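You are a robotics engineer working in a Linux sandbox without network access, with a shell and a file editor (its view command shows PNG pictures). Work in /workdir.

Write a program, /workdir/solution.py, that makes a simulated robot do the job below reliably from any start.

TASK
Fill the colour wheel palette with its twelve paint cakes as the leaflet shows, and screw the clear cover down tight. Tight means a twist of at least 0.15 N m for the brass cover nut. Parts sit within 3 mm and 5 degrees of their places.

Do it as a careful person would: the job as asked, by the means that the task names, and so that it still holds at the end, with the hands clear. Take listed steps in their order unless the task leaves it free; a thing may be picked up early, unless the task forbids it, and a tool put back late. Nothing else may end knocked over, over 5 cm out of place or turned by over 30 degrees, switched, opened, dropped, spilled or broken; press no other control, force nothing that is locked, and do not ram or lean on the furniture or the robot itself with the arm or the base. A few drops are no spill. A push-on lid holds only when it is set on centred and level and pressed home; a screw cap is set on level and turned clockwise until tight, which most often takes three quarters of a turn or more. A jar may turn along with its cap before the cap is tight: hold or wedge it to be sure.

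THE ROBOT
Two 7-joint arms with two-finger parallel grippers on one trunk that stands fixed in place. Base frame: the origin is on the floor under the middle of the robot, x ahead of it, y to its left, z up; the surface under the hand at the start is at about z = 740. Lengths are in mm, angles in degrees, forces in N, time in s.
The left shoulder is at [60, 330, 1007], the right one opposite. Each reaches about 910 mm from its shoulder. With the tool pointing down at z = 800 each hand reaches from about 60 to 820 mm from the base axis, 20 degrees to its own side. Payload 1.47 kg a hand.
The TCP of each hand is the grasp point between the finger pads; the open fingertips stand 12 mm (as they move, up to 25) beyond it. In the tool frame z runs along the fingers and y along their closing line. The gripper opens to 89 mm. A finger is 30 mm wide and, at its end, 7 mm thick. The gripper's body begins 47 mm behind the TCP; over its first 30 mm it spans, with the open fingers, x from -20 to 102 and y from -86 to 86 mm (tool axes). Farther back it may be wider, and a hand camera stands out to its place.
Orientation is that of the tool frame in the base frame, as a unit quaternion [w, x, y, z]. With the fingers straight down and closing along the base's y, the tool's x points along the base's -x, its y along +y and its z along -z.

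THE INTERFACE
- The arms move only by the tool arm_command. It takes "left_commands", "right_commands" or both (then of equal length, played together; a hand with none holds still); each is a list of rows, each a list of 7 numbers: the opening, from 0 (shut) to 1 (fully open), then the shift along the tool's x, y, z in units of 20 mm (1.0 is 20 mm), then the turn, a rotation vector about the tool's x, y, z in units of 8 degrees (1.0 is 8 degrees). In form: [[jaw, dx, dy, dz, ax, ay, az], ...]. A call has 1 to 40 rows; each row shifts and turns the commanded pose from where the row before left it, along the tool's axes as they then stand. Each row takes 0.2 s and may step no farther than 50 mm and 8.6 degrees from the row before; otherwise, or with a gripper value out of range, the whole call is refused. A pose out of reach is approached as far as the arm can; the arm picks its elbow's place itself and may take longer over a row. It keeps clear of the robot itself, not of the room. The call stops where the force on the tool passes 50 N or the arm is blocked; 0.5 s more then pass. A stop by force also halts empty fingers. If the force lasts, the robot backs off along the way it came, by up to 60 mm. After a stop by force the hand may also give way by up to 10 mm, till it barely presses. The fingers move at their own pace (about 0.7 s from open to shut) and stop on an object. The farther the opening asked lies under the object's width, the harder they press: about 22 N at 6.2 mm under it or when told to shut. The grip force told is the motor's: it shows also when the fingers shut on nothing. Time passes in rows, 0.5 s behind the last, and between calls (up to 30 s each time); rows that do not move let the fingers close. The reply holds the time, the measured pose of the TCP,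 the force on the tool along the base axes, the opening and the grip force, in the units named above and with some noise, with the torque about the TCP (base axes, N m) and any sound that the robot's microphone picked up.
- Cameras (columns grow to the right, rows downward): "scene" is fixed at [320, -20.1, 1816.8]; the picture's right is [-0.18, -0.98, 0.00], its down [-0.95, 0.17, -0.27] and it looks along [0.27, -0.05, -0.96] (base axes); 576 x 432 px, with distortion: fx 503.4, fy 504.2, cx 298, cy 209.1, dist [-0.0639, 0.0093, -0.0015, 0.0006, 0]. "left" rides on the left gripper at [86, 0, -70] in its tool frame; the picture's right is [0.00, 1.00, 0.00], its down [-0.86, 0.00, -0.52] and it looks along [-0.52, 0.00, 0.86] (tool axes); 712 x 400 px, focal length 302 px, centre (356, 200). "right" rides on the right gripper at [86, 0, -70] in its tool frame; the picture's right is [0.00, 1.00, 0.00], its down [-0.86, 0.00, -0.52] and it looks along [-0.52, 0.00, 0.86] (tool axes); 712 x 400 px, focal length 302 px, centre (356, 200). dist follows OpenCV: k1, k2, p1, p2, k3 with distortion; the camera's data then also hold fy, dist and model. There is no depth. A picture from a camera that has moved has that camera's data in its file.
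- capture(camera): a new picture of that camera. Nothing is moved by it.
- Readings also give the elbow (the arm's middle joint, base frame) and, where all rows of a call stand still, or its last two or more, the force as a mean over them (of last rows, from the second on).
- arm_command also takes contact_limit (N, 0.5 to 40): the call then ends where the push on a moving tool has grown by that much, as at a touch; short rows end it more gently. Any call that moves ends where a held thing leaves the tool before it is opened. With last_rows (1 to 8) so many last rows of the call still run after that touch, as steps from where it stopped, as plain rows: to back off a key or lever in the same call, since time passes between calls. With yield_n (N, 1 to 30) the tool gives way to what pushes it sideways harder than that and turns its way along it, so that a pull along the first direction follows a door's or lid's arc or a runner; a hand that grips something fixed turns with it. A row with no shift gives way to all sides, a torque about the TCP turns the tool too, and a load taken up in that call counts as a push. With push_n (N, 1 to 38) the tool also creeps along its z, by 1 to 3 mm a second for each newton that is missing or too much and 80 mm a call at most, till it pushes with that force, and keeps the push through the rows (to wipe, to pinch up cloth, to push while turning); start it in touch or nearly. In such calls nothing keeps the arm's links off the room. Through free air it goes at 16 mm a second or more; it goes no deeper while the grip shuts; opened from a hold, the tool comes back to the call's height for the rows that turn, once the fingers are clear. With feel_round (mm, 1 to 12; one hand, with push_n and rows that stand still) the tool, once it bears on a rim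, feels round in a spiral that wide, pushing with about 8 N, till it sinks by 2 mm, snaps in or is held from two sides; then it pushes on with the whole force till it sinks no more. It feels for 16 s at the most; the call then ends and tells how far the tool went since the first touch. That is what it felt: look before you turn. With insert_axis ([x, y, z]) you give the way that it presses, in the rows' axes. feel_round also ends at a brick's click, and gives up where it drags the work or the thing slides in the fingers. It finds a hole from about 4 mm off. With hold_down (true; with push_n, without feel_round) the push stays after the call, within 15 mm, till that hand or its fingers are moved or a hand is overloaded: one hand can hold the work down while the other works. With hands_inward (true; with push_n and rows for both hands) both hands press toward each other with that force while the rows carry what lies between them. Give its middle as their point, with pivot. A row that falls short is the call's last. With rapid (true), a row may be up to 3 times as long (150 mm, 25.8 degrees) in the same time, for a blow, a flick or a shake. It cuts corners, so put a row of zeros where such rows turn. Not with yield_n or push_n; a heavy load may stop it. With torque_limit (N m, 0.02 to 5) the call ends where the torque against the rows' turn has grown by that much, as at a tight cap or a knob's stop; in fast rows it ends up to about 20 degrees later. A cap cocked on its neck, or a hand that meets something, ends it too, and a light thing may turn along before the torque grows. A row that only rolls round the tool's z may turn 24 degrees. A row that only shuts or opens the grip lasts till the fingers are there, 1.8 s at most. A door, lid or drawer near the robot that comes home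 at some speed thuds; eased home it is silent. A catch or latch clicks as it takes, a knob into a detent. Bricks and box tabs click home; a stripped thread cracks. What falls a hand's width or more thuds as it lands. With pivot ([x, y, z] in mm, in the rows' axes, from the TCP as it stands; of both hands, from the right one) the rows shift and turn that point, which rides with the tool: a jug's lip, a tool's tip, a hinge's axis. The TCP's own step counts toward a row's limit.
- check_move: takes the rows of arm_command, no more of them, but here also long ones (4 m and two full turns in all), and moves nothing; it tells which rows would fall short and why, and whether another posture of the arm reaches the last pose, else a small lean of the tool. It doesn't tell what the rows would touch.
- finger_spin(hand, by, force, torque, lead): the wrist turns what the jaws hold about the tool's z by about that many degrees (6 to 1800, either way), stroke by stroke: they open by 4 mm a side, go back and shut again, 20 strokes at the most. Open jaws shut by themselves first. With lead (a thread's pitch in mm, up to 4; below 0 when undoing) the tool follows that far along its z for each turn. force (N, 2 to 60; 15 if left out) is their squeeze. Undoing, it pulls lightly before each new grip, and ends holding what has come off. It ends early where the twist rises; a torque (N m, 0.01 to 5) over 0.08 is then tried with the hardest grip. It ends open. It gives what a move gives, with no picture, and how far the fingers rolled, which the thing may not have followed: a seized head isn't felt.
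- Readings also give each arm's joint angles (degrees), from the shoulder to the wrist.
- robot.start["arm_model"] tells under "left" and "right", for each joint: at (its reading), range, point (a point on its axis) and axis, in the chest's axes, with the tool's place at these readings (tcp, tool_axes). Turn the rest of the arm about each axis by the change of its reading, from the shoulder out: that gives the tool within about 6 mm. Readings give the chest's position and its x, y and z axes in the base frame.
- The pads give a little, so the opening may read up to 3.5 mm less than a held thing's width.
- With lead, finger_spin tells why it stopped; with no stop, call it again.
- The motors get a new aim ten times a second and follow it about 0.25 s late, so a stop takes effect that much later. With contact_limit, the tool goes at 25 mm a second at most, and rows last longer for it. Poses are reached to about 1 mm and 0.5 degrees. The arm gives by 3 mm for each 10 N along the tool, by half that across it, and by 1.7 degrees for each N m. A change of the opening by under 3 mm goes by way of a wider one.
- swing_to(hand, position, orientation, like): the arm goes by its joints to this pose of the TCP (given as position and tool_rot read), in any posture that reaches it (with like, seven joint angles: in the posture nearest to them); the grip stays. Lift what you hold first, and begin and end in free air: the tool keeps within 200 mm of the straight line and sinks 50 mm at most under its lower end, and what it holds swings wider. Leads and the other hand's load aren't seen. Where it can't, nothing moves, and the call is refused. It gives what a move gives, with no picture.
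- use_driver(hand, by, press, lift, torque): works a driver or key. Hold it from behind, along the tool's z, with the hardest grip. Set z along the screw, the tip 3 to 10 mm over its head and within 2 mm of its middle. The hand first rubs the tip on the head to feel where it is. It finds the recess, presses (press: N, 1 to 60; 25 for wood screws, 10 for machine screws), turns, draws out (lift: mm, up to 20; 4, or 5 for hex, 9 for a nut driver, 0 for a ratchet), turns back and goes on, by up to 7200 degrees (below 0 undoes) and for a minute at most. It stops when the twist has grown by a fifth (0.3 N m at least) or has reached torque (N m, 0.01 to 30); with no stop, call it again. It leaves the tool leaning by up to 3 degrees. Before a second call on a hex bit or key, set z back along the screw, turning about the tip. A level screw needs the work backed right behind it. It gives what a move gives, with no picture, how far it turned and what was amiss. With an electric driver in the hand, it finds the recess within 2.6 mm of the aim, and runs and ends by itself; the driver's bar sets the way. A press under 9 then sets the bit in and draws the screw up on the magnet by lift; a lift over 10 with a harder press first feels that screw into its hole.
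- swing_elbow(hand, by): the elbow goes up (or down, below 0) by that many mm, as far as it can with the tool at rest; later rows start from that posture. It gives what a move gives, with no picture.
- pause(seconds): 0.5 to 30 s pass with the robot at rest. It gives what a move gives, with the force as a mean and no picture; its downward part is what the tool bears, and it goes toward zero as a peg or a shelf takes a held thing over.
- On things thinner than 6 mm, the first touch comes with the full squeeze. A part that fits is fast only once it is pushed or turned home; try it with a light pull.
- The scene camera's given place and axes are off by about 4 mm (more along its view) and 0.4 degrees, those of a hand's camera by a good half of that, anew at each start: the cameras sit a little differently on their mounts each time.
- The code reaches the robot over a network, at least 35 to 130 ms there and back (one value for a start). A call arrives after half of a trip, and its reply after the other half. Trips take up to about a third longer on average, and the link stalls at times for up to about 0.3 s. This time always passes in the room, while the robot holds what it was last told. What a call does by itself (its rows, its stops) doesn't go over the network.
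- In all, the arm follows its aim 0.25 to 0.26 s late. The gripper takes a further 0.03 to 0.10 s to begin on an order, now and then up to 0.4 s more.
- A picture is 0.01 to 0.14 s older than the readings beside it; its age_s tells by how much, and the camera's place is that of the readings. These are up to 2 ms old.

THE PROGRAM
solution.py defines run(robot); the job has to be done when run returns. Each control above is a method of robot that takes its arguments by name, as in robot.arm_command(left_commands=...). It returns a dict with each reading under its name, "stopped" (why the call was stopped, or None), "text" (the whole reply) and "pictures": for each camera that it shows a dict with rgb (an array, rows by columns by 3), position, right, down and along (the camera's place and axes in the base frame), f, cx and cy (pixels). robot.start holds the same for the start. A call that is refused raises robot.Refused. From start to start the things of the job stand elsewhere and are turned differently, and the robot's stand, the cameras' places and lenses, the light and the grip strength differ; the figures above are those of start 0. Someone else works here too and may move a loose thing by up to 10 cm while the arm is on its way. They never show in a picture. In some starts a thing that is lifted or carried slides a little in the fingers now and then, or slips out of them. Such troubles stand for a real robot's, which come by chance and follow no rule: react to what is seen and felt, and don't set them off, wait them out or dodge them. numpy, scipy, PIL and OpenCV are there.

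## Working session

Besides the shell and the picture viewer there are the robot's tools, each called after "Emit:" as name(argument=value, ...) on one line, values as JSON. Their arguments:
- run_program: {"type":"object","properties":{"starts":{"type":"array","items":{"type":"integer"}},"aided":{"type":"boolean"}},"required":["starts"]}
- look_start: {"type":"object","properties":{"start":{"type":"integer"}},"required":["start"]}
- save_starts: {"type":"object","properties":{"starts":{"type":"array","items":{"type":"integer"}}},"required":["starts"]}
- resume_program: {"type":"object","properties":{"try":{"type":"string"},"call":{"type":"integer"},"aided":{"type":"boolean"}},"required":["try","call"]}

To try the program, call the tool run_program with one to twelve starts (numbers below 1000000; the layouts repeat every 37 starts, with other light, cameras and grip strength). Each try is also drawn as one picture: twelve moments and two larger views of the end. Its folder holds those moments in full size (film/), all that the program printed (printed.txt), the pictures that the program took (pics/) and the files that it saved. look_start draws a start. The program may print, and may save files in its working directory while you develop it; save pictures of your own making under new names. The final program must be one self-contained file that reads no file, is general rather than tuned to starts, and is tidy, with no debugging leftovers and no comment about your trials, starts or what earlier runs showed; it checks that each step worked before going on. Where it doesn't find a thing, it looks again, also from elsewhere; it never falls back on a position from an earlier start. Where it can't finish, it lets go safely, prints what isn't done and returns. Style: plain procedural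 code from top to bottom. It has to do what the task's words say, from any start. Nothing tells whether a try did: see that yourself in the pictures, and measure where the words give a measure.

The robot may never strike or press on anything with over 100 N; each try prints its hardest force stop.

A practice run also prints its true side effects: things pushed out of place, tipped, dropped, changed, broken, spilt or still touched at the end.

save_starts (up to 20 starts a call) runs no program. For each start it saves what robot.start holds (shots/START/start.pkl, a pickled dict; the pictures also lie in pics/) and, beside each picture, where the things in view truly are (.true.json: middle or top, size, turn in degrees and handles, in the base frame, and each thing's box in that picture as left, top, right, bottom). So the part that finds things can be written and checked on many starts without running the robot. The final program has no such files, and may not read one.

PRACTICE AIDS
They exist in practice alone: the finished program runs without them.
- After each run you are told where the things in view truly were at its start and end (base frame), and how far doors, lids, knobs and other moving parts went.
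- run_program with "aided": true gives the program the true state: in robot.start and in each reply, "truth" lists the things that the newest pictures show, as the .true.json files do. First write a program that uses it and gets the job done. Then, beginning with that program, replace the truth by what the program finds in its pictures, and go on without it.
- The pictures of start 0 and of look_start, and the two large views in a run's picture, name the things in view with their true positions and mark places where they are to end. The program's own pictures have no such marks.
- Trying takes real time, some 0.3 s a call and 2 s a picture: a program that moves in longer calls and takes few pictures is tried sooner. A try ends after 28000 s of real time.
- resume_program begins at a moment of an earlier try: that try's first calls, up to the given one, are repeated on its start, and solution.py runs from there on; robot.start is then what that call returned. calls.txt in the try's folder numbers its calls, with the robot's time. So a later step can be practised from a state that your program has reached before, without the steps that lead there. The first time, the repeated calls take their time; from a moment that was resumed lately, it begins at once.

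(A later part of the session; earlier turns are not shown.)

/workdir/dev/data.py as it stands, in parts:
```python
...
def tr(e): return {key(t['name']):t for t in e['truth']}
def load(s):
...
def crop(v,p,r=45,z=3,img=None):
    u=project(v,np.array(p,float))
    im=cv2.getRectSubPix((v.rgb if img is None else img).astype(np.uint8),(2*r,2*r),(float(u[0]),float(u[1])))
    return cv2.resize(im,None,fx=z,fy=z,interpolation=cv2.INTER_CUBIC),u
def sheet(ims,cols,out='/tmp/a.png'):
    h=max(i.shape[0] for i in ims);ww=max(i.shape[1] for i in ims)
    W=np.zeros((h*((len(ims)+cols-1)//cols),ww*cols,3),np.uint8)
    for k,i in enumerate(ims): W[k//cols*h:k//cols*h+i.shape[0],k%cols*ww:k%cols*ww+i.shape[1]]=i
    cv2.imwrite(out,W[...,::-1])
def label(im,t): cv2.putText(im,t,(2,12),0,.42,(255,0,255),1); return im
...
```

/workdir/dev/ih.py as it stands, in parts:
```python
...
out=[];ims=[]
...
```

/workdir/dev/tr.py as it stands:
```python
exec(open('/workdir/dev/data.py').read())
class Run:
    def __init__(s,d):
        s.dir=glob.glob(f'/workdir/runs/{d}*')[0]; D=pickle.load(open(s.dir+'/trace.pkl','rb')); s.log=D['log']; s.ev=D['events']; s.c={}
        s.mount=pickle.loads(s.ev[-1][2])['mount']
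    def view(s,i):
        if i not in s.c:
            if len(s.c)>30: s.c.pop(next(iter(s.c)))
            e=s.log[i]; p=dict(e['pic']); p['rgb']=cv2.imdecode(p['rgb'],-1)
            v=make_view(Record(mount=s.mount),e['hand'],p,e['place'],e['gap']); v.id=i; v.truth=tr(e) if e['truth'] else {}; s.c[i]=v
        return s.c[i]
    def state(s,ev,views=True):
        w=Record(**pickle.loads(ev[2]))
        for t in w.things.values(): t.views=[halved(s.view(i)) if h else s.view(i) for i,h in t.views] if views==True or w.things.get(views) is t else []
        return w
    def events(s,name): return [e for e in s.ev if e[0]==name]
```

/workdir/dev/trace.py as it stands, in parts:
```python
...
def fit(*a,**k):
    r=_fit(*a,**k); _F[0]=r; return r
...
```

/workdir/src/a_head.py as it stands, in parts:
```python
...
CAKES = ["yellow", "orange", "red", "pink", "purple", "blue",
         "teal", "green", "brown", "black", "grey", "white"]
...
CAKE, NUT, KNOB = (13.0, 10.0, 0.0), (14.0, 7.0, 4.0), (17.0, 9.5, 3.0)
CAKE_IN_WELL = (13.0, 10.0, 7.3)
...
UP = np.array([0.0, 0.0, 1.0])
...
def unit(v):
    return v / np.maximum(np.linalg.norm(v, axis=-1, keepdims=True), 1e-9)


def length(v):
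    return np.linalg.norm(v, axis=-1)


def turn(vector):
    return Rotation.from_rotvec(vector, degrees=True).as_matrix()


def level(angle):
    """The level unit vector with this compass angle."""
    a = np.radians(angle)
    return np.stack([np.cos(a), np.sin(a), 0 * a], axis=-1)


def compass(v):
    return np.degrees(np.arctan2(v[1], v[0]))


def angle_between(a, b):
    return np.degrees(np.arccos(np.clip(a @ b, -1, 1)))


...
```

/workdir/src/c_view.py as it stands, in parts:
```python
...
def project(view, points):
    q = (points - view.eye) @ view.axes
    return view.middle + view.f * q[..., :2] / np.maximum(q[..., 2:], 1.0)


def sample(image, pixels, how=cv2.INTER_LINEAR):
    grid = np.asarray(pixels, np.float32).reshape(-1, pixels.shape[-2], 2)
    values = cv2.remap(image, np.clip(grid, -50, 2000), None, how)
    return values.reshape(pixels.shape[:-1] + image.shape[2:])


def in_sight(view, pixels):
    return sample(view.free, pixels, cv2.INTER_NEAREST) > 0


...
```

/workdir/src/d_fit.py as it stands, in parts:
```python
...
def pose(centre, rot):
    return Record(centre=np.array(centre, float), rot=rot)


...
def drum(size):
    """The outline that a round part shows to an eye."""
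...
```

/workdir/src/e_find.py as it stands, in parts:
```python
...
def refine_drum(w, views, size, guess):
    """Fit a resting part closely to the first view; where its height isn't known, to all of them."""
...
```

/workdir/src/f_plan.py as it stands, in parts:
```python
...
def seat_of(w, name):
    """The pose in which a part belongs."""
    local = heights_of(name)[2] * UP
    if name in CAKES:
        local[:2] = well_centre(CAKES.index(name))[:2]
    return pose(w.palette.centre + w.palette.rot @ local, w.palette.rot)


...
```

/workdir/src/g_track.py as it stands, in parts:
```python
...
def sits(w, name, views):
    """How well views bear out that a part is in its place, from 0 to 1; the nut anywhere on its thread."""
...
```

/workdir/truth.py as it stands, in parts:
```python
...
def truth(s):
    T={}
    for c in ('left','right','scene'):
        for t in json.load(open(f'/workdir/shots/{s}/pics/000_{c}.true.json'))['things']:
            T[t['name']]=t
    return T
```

View /workdir/runs/020_start28/film.png

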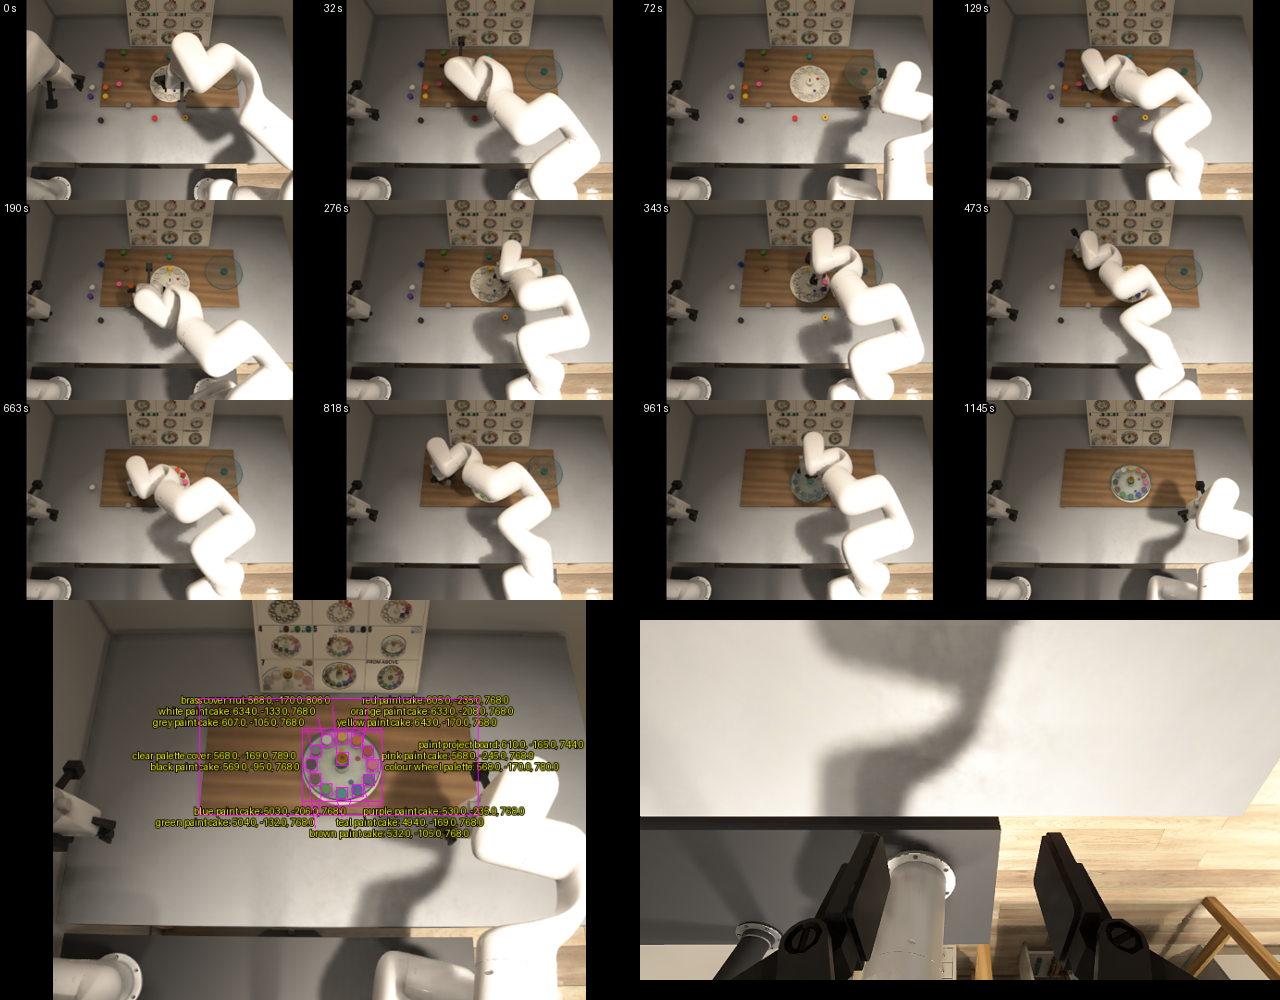

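```bash
cd /workdir; cat > dev/st.py <<'E'
exec(open('/workdir/dev/tr.py').read())
from multiprocessing import Pool
def job(d):
    R=Run(d); out=[]
    for ev in R.events('sits'):
        name=ev[1][0]
        if name not in CAKES: continue
        w=R.state(ev,False); V=[R.view(i) for i in ev[1][1]]; t=V[-1].truth.get(name) or V[0].truth.get(name)
        seat=seat_of(w,name); s=sits(w,name,V); alt=[]
        for a in range(0,360,45):
            st=pose(seat.centre+seat.rot@(2.8*UP+1.3*level(a)),seat.rot@turn(15*level(a+90)))
            at=fit(V,drum(CAKE_IN_WELL),st,[.7,.7,.7,3,3,.01],(4,3,2,1.5),seat.rot)
            if angle_between(at.rot[:,2],seat.rot[:,2])>8: alt.append(at.support)
        good=t is not None and length(t['centre']-seat.centre)<2.5 and (t['tilt']<6 or t['tilt']>174)
        out.append((d,name,len(V),good,s,max(alt+[0]),None if t is None else t['tilt']))
    return out
D=[d.split('/')[-1] for p in sys.argv[1:] for d in sorted(glob.glob('/workdir/runs/'+p))]
O=sum(Pool(4).map(job,D),[])
for n in (1,2,4):
    g=[o for o in O if o[2]==n and o[3]]
    if g: print(n,len(g),'sup',np.percentile([o[4] for o in g],[0,1,5,50]),'alt-sup',np.percentile([o[5]-o[4] for o in g],[50,95,99,100]))
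for o in O:
    if not o[3] or o[5]-o[4]>-.05 or o[4]<.5: print(o[:4],'%.2f %.2f'%o[4:6],o[6])
E
nproc; time python dev/st.py '019_*' '020_*' '016_start4*'
cat > /tmp/x.py <<'E'
exec(open('/workdir/dev/tr.py').read())
R=Run('020_start16'); ev=[e for e in R.events('inspect') if e[1][1]==27][0]; w=R.state(ev)
def val(view,at):
    radii, ray = np.arange(9.0, 13.7, 0.2), (at.centre - view.eye) @ at.rot
    spokes = level(compass(ray) + np.arange(-40, 41, 5))[:, None] * radii[:, None]
    back, front = (project(view, at.centre + (CAKE[1] * UP + side * spokes) @ at.rot.T) for side in (1, -1))
    back, front = (np.log(sample(view.rgb, pixels, cv2.INTER_CUBIC).mean(2) + 12) for pixels in (back, front))
    groove = np.median((np.minimum(back[:, 5:15], back[:, 14:24]) - back[:, 10:20]).max(1))
    return groove , np.median(front[:, 13:18].mean(1) - np.median(front[:, :7], 1))
ims=[]
for i in (27,28,30,31,32):
    v=R.view(i); t=v.truth.get('orange')
    if t is None: continue
    a=refine_drum(w,[v,R.view(27)] if i<29 else [v],CAKE,pose(t['centre'],np.eye(3))); b=fit([v],drum(CAKE),a,[1,1,.2,.01,.01,.01],(2,1.5))
    print(i,t['centre'],a.centre,angle_between(a.rot[:,2],UP),np.array(val(v,a)),np.array(val(v,b)))
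    ims.append(label(crop(v,t['centre'],50,4)[0],str(i)))
sheet(ims,3)
E
python /tmp/x.py
```

```text
2
1 187 sup [0.44 0.5  0.57 0.69] alt-sup [-0.1   0.03  0.07  0.18]
2 44 sup [0.52 0.53 0.57 0.65] alt-sup [-0.13 -0.06 -0.05 -0.04]
4 182 sup [0.58 0.59 0.61 0.68] alt-sup [-0.19 -0.06 -0.03 -0.01]
('019_start21', 'red', 1, True) 0.70 0.65 0
('019_start21', 'blue', 1, True) 0.71 0.67 0
('019_start21', 'green', 1, True) 0.62 0.58 0
('019_start22', 'yellow', 1, True) 0.59 0.56 0
('019_start22', 'orange', 1, True) 0.62 0.60 0
('019_start22', 'purple', 1, True) 0.68 0.74 0
('019_start22', 'teal', 1, True) 0.45 0.63 0
('019_start22', 'black', 1, True) 0.56 0.52 0
('019_start22', 'grey', 1, True) 0.63 0.60 0
('019_start22', 'brown', 4, True) 0.60 0.55 0
('019_start23', 'yellow', 1, True) 0.60 0.59 0
('019_start23', 'orange', 1, True) 0.50 0.53 0
('019_start23', 'pink', 1, True) 0.70 0.69 0
('019_start23', 'blue', 1, True) 0.65 0.61 0
('019_start23', 'teal', 1, True) 0.44 0.47 0
('019_start24', 'yellow', 1, True) 0.59 0.56 0
('019_start24', 'orange', 1, True) 0.58 0.62 0
('019_start24', 'purple', 1, True) 0.73 0.68 0
('019_start24', 'green', 1, True) 0.51 0.58 0
('019_start24', 'black', 1, True) 0.71 0.71 0
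('019_start24', 'black', 4, True) 0.58 0.55 0
('019_start26', 'orange', 1, True) 0.57 0.54 0
('019_start26', 'pink', 1, True) 0.70 0.74 0
('019_start26', 'teal', 1, True) 0.66 0.62 0
('019_start26', 'white', 1, True) 0.66 0.61 0
('019_start27', 'yellow', 1, True) 0.61 0.63 0
('019_start27', 'yellow', 2, True) 0.64 0.59 0
('019_start27', 'orange', 1, True) 0.70 0.67 0
('019_start27', 'pink', 1, True) 0.77 0.75 0
('019_start27', 'yellow', 4, True) 0.62 0.58 0
('020_start15', 'purple', 1, True) 0.54 0.57 0
('020_start15', 'green', 1, True) 0.69 0.65 0
('020_start16', 'yellow', 1, True) 0.53 0.55 0
('020_start16', 'orange', 4, np.False_) 0.18 0.36 180
('020_start16', 'green', 1, True) 0.66 0.63 0
('020_start16', 'grey', 1, True) 0.58 0.56 0
('020_start16', 'white', 1, True) 0.61 0.57 0
('020_start17', 'yellow', 1, True) 0.53 0.61 0
('020_start17', 'orange', 1, True) 0.62 0.64 0
('020_start17', 'pink', 1, True) 0.71 0.72 0
('020_start17', 'blue', 4, np.False_) 0.23 0.47 90
('020_start17', 'black', 4, True) 0.61 0.59 0
('020_start28', 'yellow', 1, True) 0.57 0.62 0
('020_start28', 'orange', 1, True) 0.68 0.63 0
('020_start28', 'pink', 1, True) 0.76 0.73 0
('020_start28', 'purple', 4, np.False_) 0.49 0.73 16
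('020_start28', 'green', 1, True) 0.63 0.59 0
('020_start28', 'brown', 1, True) 0.67 0.62 0
('020_start28', 'white', 1, True) 0.64 0.63 0
('020_start28', 'black', 4, True) 0.61 0.59 0
('016_start40', 'orange', 1, True) 0.71 0.71 0
('016_start40', 'purple', 1, True) 0.69 0.66 0
('016_start40', 'brown', 1, True) 0.64 0.61 0
('016_start42', 'yellow', 1, True) 0.71 0.68 0
('016_start42', 'teal', 1, True) 0.65 0.60 0
('016_start43', 'orange', 2, True) 0.61 0.56 0
('016_start43', 'purple', 1, True) 0.68 0.68 0
('016_start43', 'blue', 1, True) 0.67 0.64 0
('016_start43', 'green', 1, True) 0.68 0.66 0
('016_start43', 'brown', 1, True) 0.66 0.64 0
('016_start43', 'white', 1, True) 0.62 0.58 0
('016_start44', 'orange', 1, True) 0.65 0.62 0
('016_start44', 'teal', 1, True) 0.57 0.58 0
('016_start47', 'orange', 1, True) 0.61 0.64 0
('016_start47', 'purple', 1, True) 0.66 0.66 0
('016_start47', 'green', 1, True) 0.61 0.58 0
('016_start47', 'white', 1, True) 0.62 0.63 0
('016_start49', 'yellow', 1, True) 0.65 0.67 0
('016_start49', 'orange', 1, True) 0.51 0.51 0
('016_start49', 'purple', 1, True) 0.69 0.66 0
('016_start49', 'brown', 1, True) 0.66 0.65 0
27 [637.0, -215.0, 776.0] [ 636.86 -215.61  774.1 ] 0.3464311273600057 [ 0.   -0.13] [ 0.   -0.13]
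28 [637.0, -215.0, 776.0] [ 637.2  -215.27  774.54] 0.1725764729066518 [-0.03  0.08] [-0.03  0.08]
30 [635.0, -202.0, 768.0] [ 635.89 -201.71  768.06] 0.39640964599920536 [ 0.02 -0.2 ] [ 0.02 -0.2 ]
31 [635.0, -202.0, 768.0] [ 632. -205.  768.] 0.0 [0. 0.] [0. 0.]
32 [635.0, -202.0, 768.0] [ 632. -205.  768.] 0.0 [0. 0.] [0. 0.]
real	1m3.775s
user	1m56.483s
sys	0m3.819s
```

View /tmp/a.png

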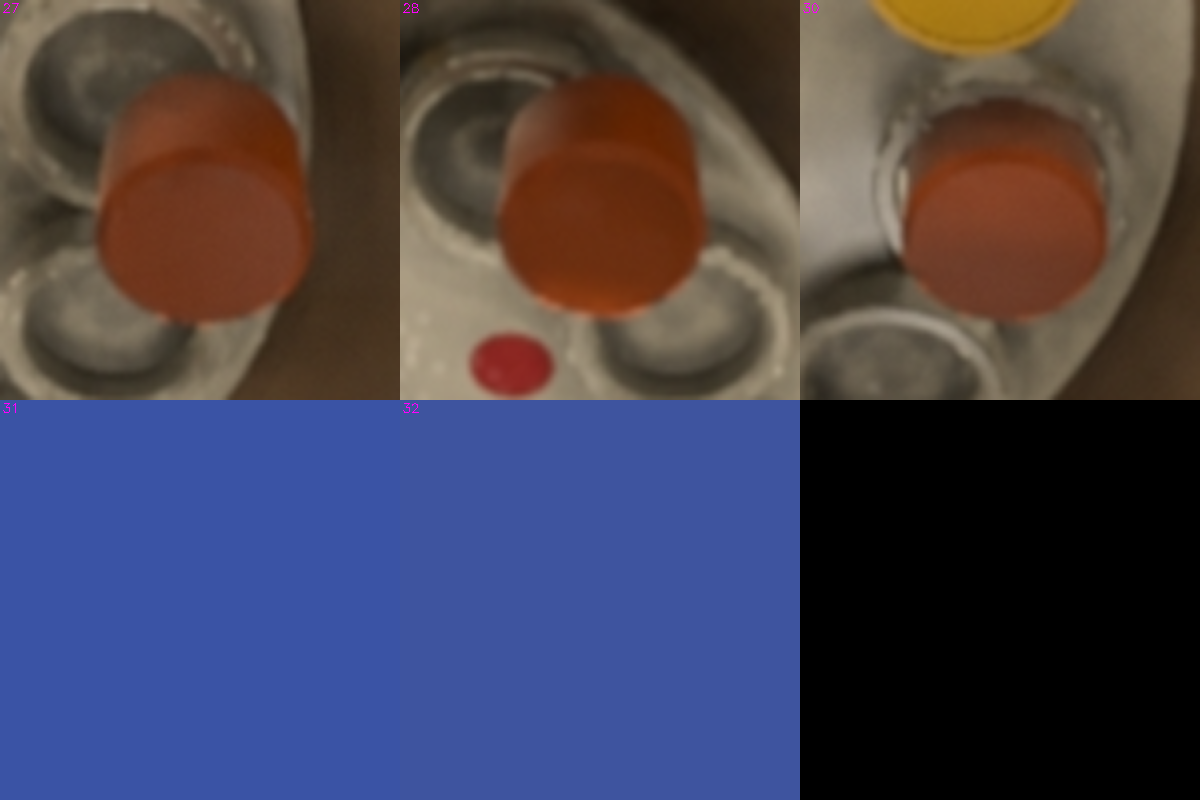

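```bash
cd /workdir; cat > dev/tb2.py <<'E'
exec(open('/workdir/dev/tr.py').read())
from multiprocessing import Pool
def job(d):
    R=Run(d); D=[]
    for i,e in enumerate(R.log):
        if not e['truth'] or e['gap']<50: continue
        for name,t in tr(e).items():
            if name not in CAKES or 3<t['tilt']<177 or length(np.array(t['centre'])-e['place'])>80: continue
            v=R.view(i); c=np.array(t['centre'],float)
            loc=(c-v.place)@v.rot
            if abs(loc[1])>12 or abs(loc[0])>25: continue
            at=fit([v],drum(CAKE_IN_WELL if 766<c[2]<769.5 else CAKE),pose(c,np.eye(3)),[1.5,1.5,.3,.01,.01,.01],(3,2,1.5))
            far=compass(at.centre-v.eye); rs=np.arange(8,15.01,.2)
            px=project(v,at.centre+10*UP+level(far+np.arange(0,360,5))[:,None]*rs[:,None])
            D.append(dict(run=d,id=i,name=name,down=t['tilt']>90,prof=sample(v.rgb,px,cv2.INTER_CUBIC),seen=in_sight(v,px),well=766<c[2]<769.5,elev=angle_between(unit(v.eye-at.centre),UP),dist=length(v.eye-at.centre),crop=crop(v,at.centre+8*UP,36,2)[0]))
    return D
D=sum(Pool(2).map(job,[d.split('/')[-1] for d in sorted(glob.glob('/workdir/runs/01[4-9]_*')+glob.glob('/workdir/runs/02*'))]),[])
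pickle.dump(D,open('/tmp/tb.pkl','wb')); print(len(D),sum(d['down'] for d in D),sum(d['well'] for d in D))
dn=[d for d in D if d['down']]; up=[d for d in D if not d['down']]
rng=np.random.default_rng(0)
sheet([label(d['crop'],'D') for d in dn[:45]]+[up[k]['crop'] for k in rng.permutation(len(up))[:27]],9)
E
time python dev/tb2.py
```

```text
1329 51 464
real	0m21.739s
user	0m33.002s
sys	0m3.509s
```

View /tmp/a.png

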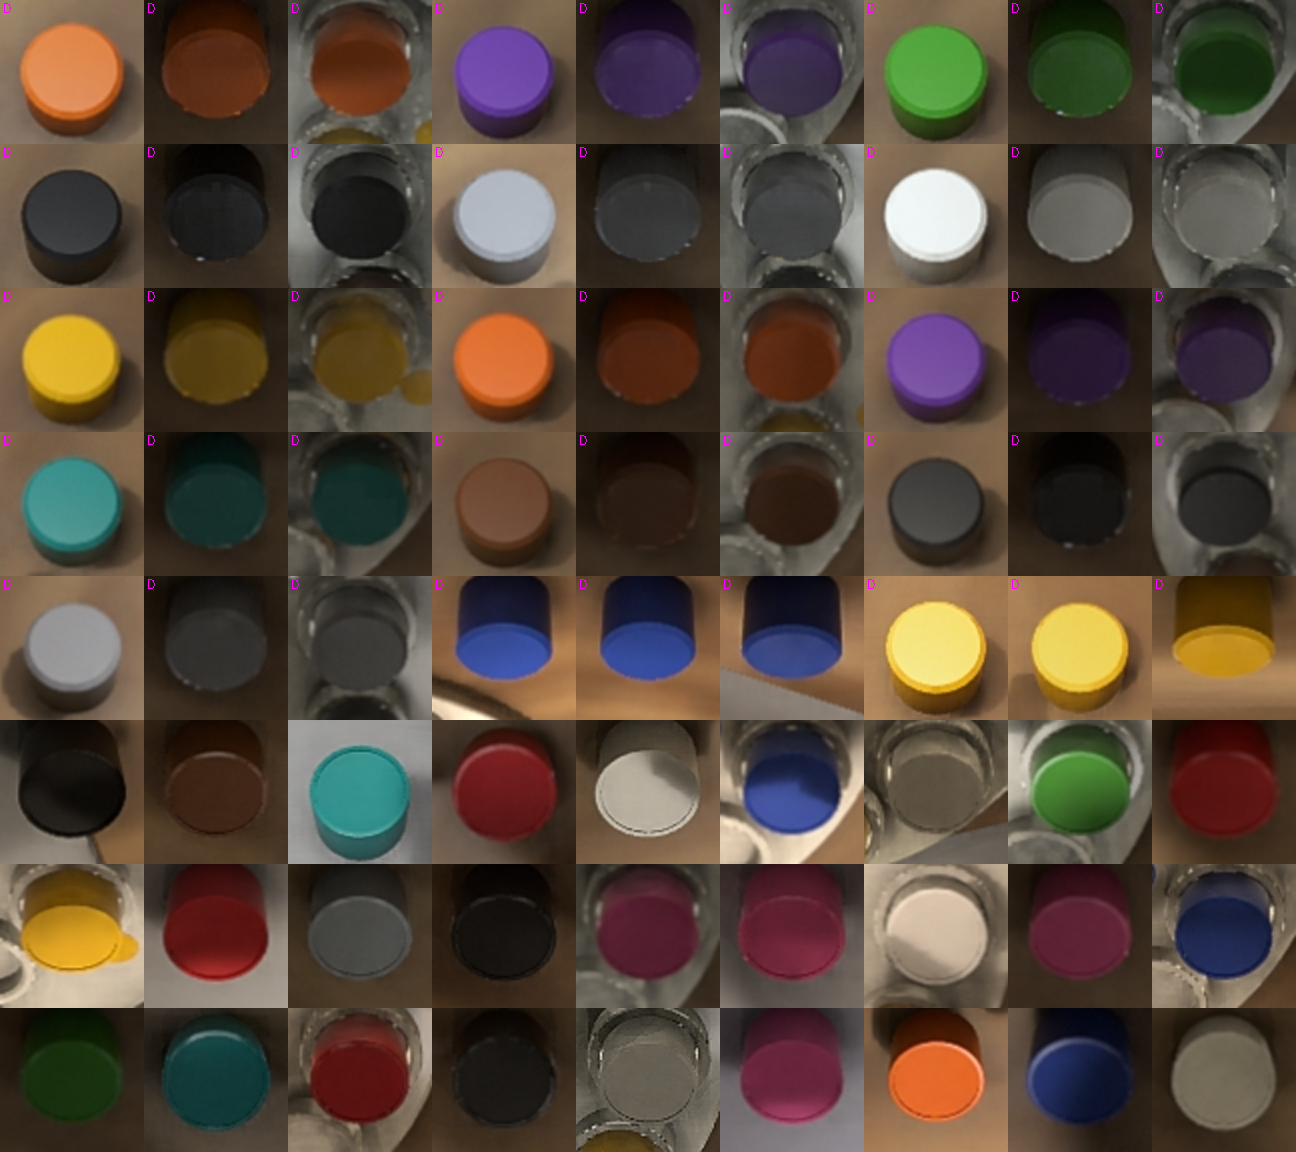

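```bash
cd /workdir; cat > /tmp/x.py <<'E'
import pickle,numpy as np
np.set_printoptions(precision=3,suppress=True,linewidth=200)
D=pickle.load(open('/tmp/tb.pkl','rb'))
F=[]
for d in D:
    T=np.log(np.maximum(d['prof'].mean(2),0)+12)[:,5:29]   # r 9..13.6
    back=np.roll(T,8,0)[:17]; front=np.roll(T,8-36,0)[:17]; wide=np.roll(T,13,0)[:27]
    g=lambda b:np.median((np.minimum(b[:,5:15],b[:,14:24])-b[:,10:20]).max(1))
    g2=lambda b:np.median(((b[:,7:15]+b[:,13:21])/2-b[:,10:18]).max(1))
    f=np.median(front[:,13:18].mean(1)-np.median(front[:,:7],1))
    # step between face and ring at r~11 all round the front half
    half=np.roll(T,15-36,0)[:31]
    step=np.median(np.abs(half[:,11:15].mean(1)-half[:,3:8].mean(1)))
    stepS=np.median(half[:,11:15].mean(1)-half[:,3:8].mean(1))
    F.append((g(back),f,g(wide),g2(back),step,stepS))
F=np.array(F); dn=np.array([d['down'] for d in D]); well=np.array([d['well'] for d in D])
for nm,v in (('groove',F[:,0]),('front',F[:,1]),('now',F[:,0]+F[:,1]),('wide',F[:,2]),('g2',F[:,3]),('step',-F[:,4]),('stepS',F[:,5]),('g-step',F[:,0]-F[:,4]),('g-2step',F[:,0]-2*F[:,4]),('wide-2step',F[:,2]-2*F[:,4]),('now-step',F[:,0]+F[:,1]-F[:,4])):
    for wl in (0,1):
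        a,b=v[dn&(well==wl)],v[~dn&(well==wl)]
        print(nm,wl,'down top',np.sort(a)[::-1][:5],'med %.3f'%np.median(a),'| up',np.percentile(b,[0,.5,2,5,20,50]),' FP at max down %.3f'%(b<a.max()).mean())
E
python /tmp/x.py
```

```text
groove 0 down top [0.144 0.126 0.11  0.097 0.091] med 0.002 | up [-0.043 -0.01   0.038  0.071  0.137  0.253]  FP at max down 0.222
groove 1 down top [0.144 0.084 0.063 0.053 0.042] med 0.027 | up [0.004 0.014 0.072 0.095 0.144 0.253]  FP at max down 0.196
front 0 down top [ 0.083 -0.063 -0.073 -0.08  -0.097] med -0.216 | up [-0.319 -0.189 -0.096 -0.05   0.01   0.078]  FP at max down 0.510
front 1 down top [ 0.237  0.161  0.142  0.017 -0.039] med -0.103 | up [-0.202 -0.122 -0.067 -0.045 -0.005  0.053]  FP at max down 0.907
now 0 down top [ 0.052 -0.041 -0.087 -0.097 -0.106] med -0.187 | up [-0.206  0.026  0.078  0.114  0.226  0.372]  FP at max down 0.014
now 1 down top [0.279 0.176 0.176 0.043 0.037] med -0.039 | up [-0.059  0.042  0.106  0.137  0.222  0.325]  FP at max down 0.351
wide 0 down top [0.177 0.175 0.138 0.123 0.103] med 0.007 | up [-0.025 -0.004  0.041  0.066  0.123  0.221]  FP at max down 0.364
wide 1 down top [0.137 0.072 0.058 0.053 0.042] med 0.027 | up [0.009 0.022 0.069 0.083 0.129 0.216]  FP at max down 0.227
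g2 0 down top [0.285 0.211 0.185 0.129 0.112] med 0.037 | up [0.031 0.039 0.064 0.079 0.124 0.239]  FP at max down 0.621
g2 1 down top [0.284 0.21  0.155 0.154 0.137] med 0.087 | up [0.049 0.05  0.061 0.089 0.142 0.229]  FP at max down 0.687
step 0 down top [-0.065 -0.075 -0.076 -0.097 -0.098] med -0.190 | up [-0.657 -0.351 -0.222 -0.174 -0.082 -0.039]  FP at max down 0.277
step 1 down top [-0.03  -0.073 -0.085 -0.095 -0.101] med -0.134 | up [-0.467 -0.403 -0.192 -0.144 -0.086 -0.035]  FP at max down 0.540
stepS 0 down top [ 0.075 -0.048 -0.065 -0.097 -0.098] med -0.187 | up [-0.206 -0.115 -0.081 -0.059 -0.015  0.017]  FP at max down 0.803
stepS 1 down top [ 0.169  0.134  0.101 -0.005 -0.028] med -0.071 | up [-0.093 -0.061 -0.047 -0.035 -0.009  0.022]  FP at max down 0.969
g-step 0 down top [-0.067 -0.071 -0.094 -0.095 -0.103] med -0.168 | up [-0.574 -0.249 -0.122 -0.044  0.079  0.209]  FP at max down 0.045
g-step 1 down top [ 0.036 -0.009 -0.049 -0.053 -0.068] med -0.094 | up [-0.463 -0.312 -0.042  0.004  0.095  0.204]  FP at max down 0.076
g-2step 0 down top [-0.136 -0.165 -0.181 -0.192 -0.196] med -0.376 | up [-1.231 -0.601 -0.313 -0.214  0.02   0.167]  FP at max down 0.071
g-2step 1 down top [-0.039 -0.071 -0.126 -0.156 -0.169] med -0.220 | up [-0.931 -0.726 -0.21  -0.111  0.035  0.164]  FP at max down 0.100
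wide-2step 0 down top [-0.134 -0.161 -0.167 -0.177 -0.187] med -0.366 | up [-1.229 -0.608 -0.331 -0.213  0.005  0.133]  FP at max down 0.083
wide-2step 1 down top [-0.043 -0.079 -0.134 -0.164 -0.167] med -0.224 | up [-0.921 -0.738 -0.255 -0.139  0.013  0.128]  FP at max down 0.122
now-step 0 down top [-0.023 -0.139 -0.151 -0.183 -0.201] med -0.383 | up [-0.331 -0.066  0.034  0.08   0.18   0.314]  FP at max down 0.010
now-step 1 down top [ 0.11   0.074  0.042 -0.036 -0.048] med -0.148 | up [-0.313 -0.027  0.068  0.112  0.179  0.275]  FP at max down 0.047
```

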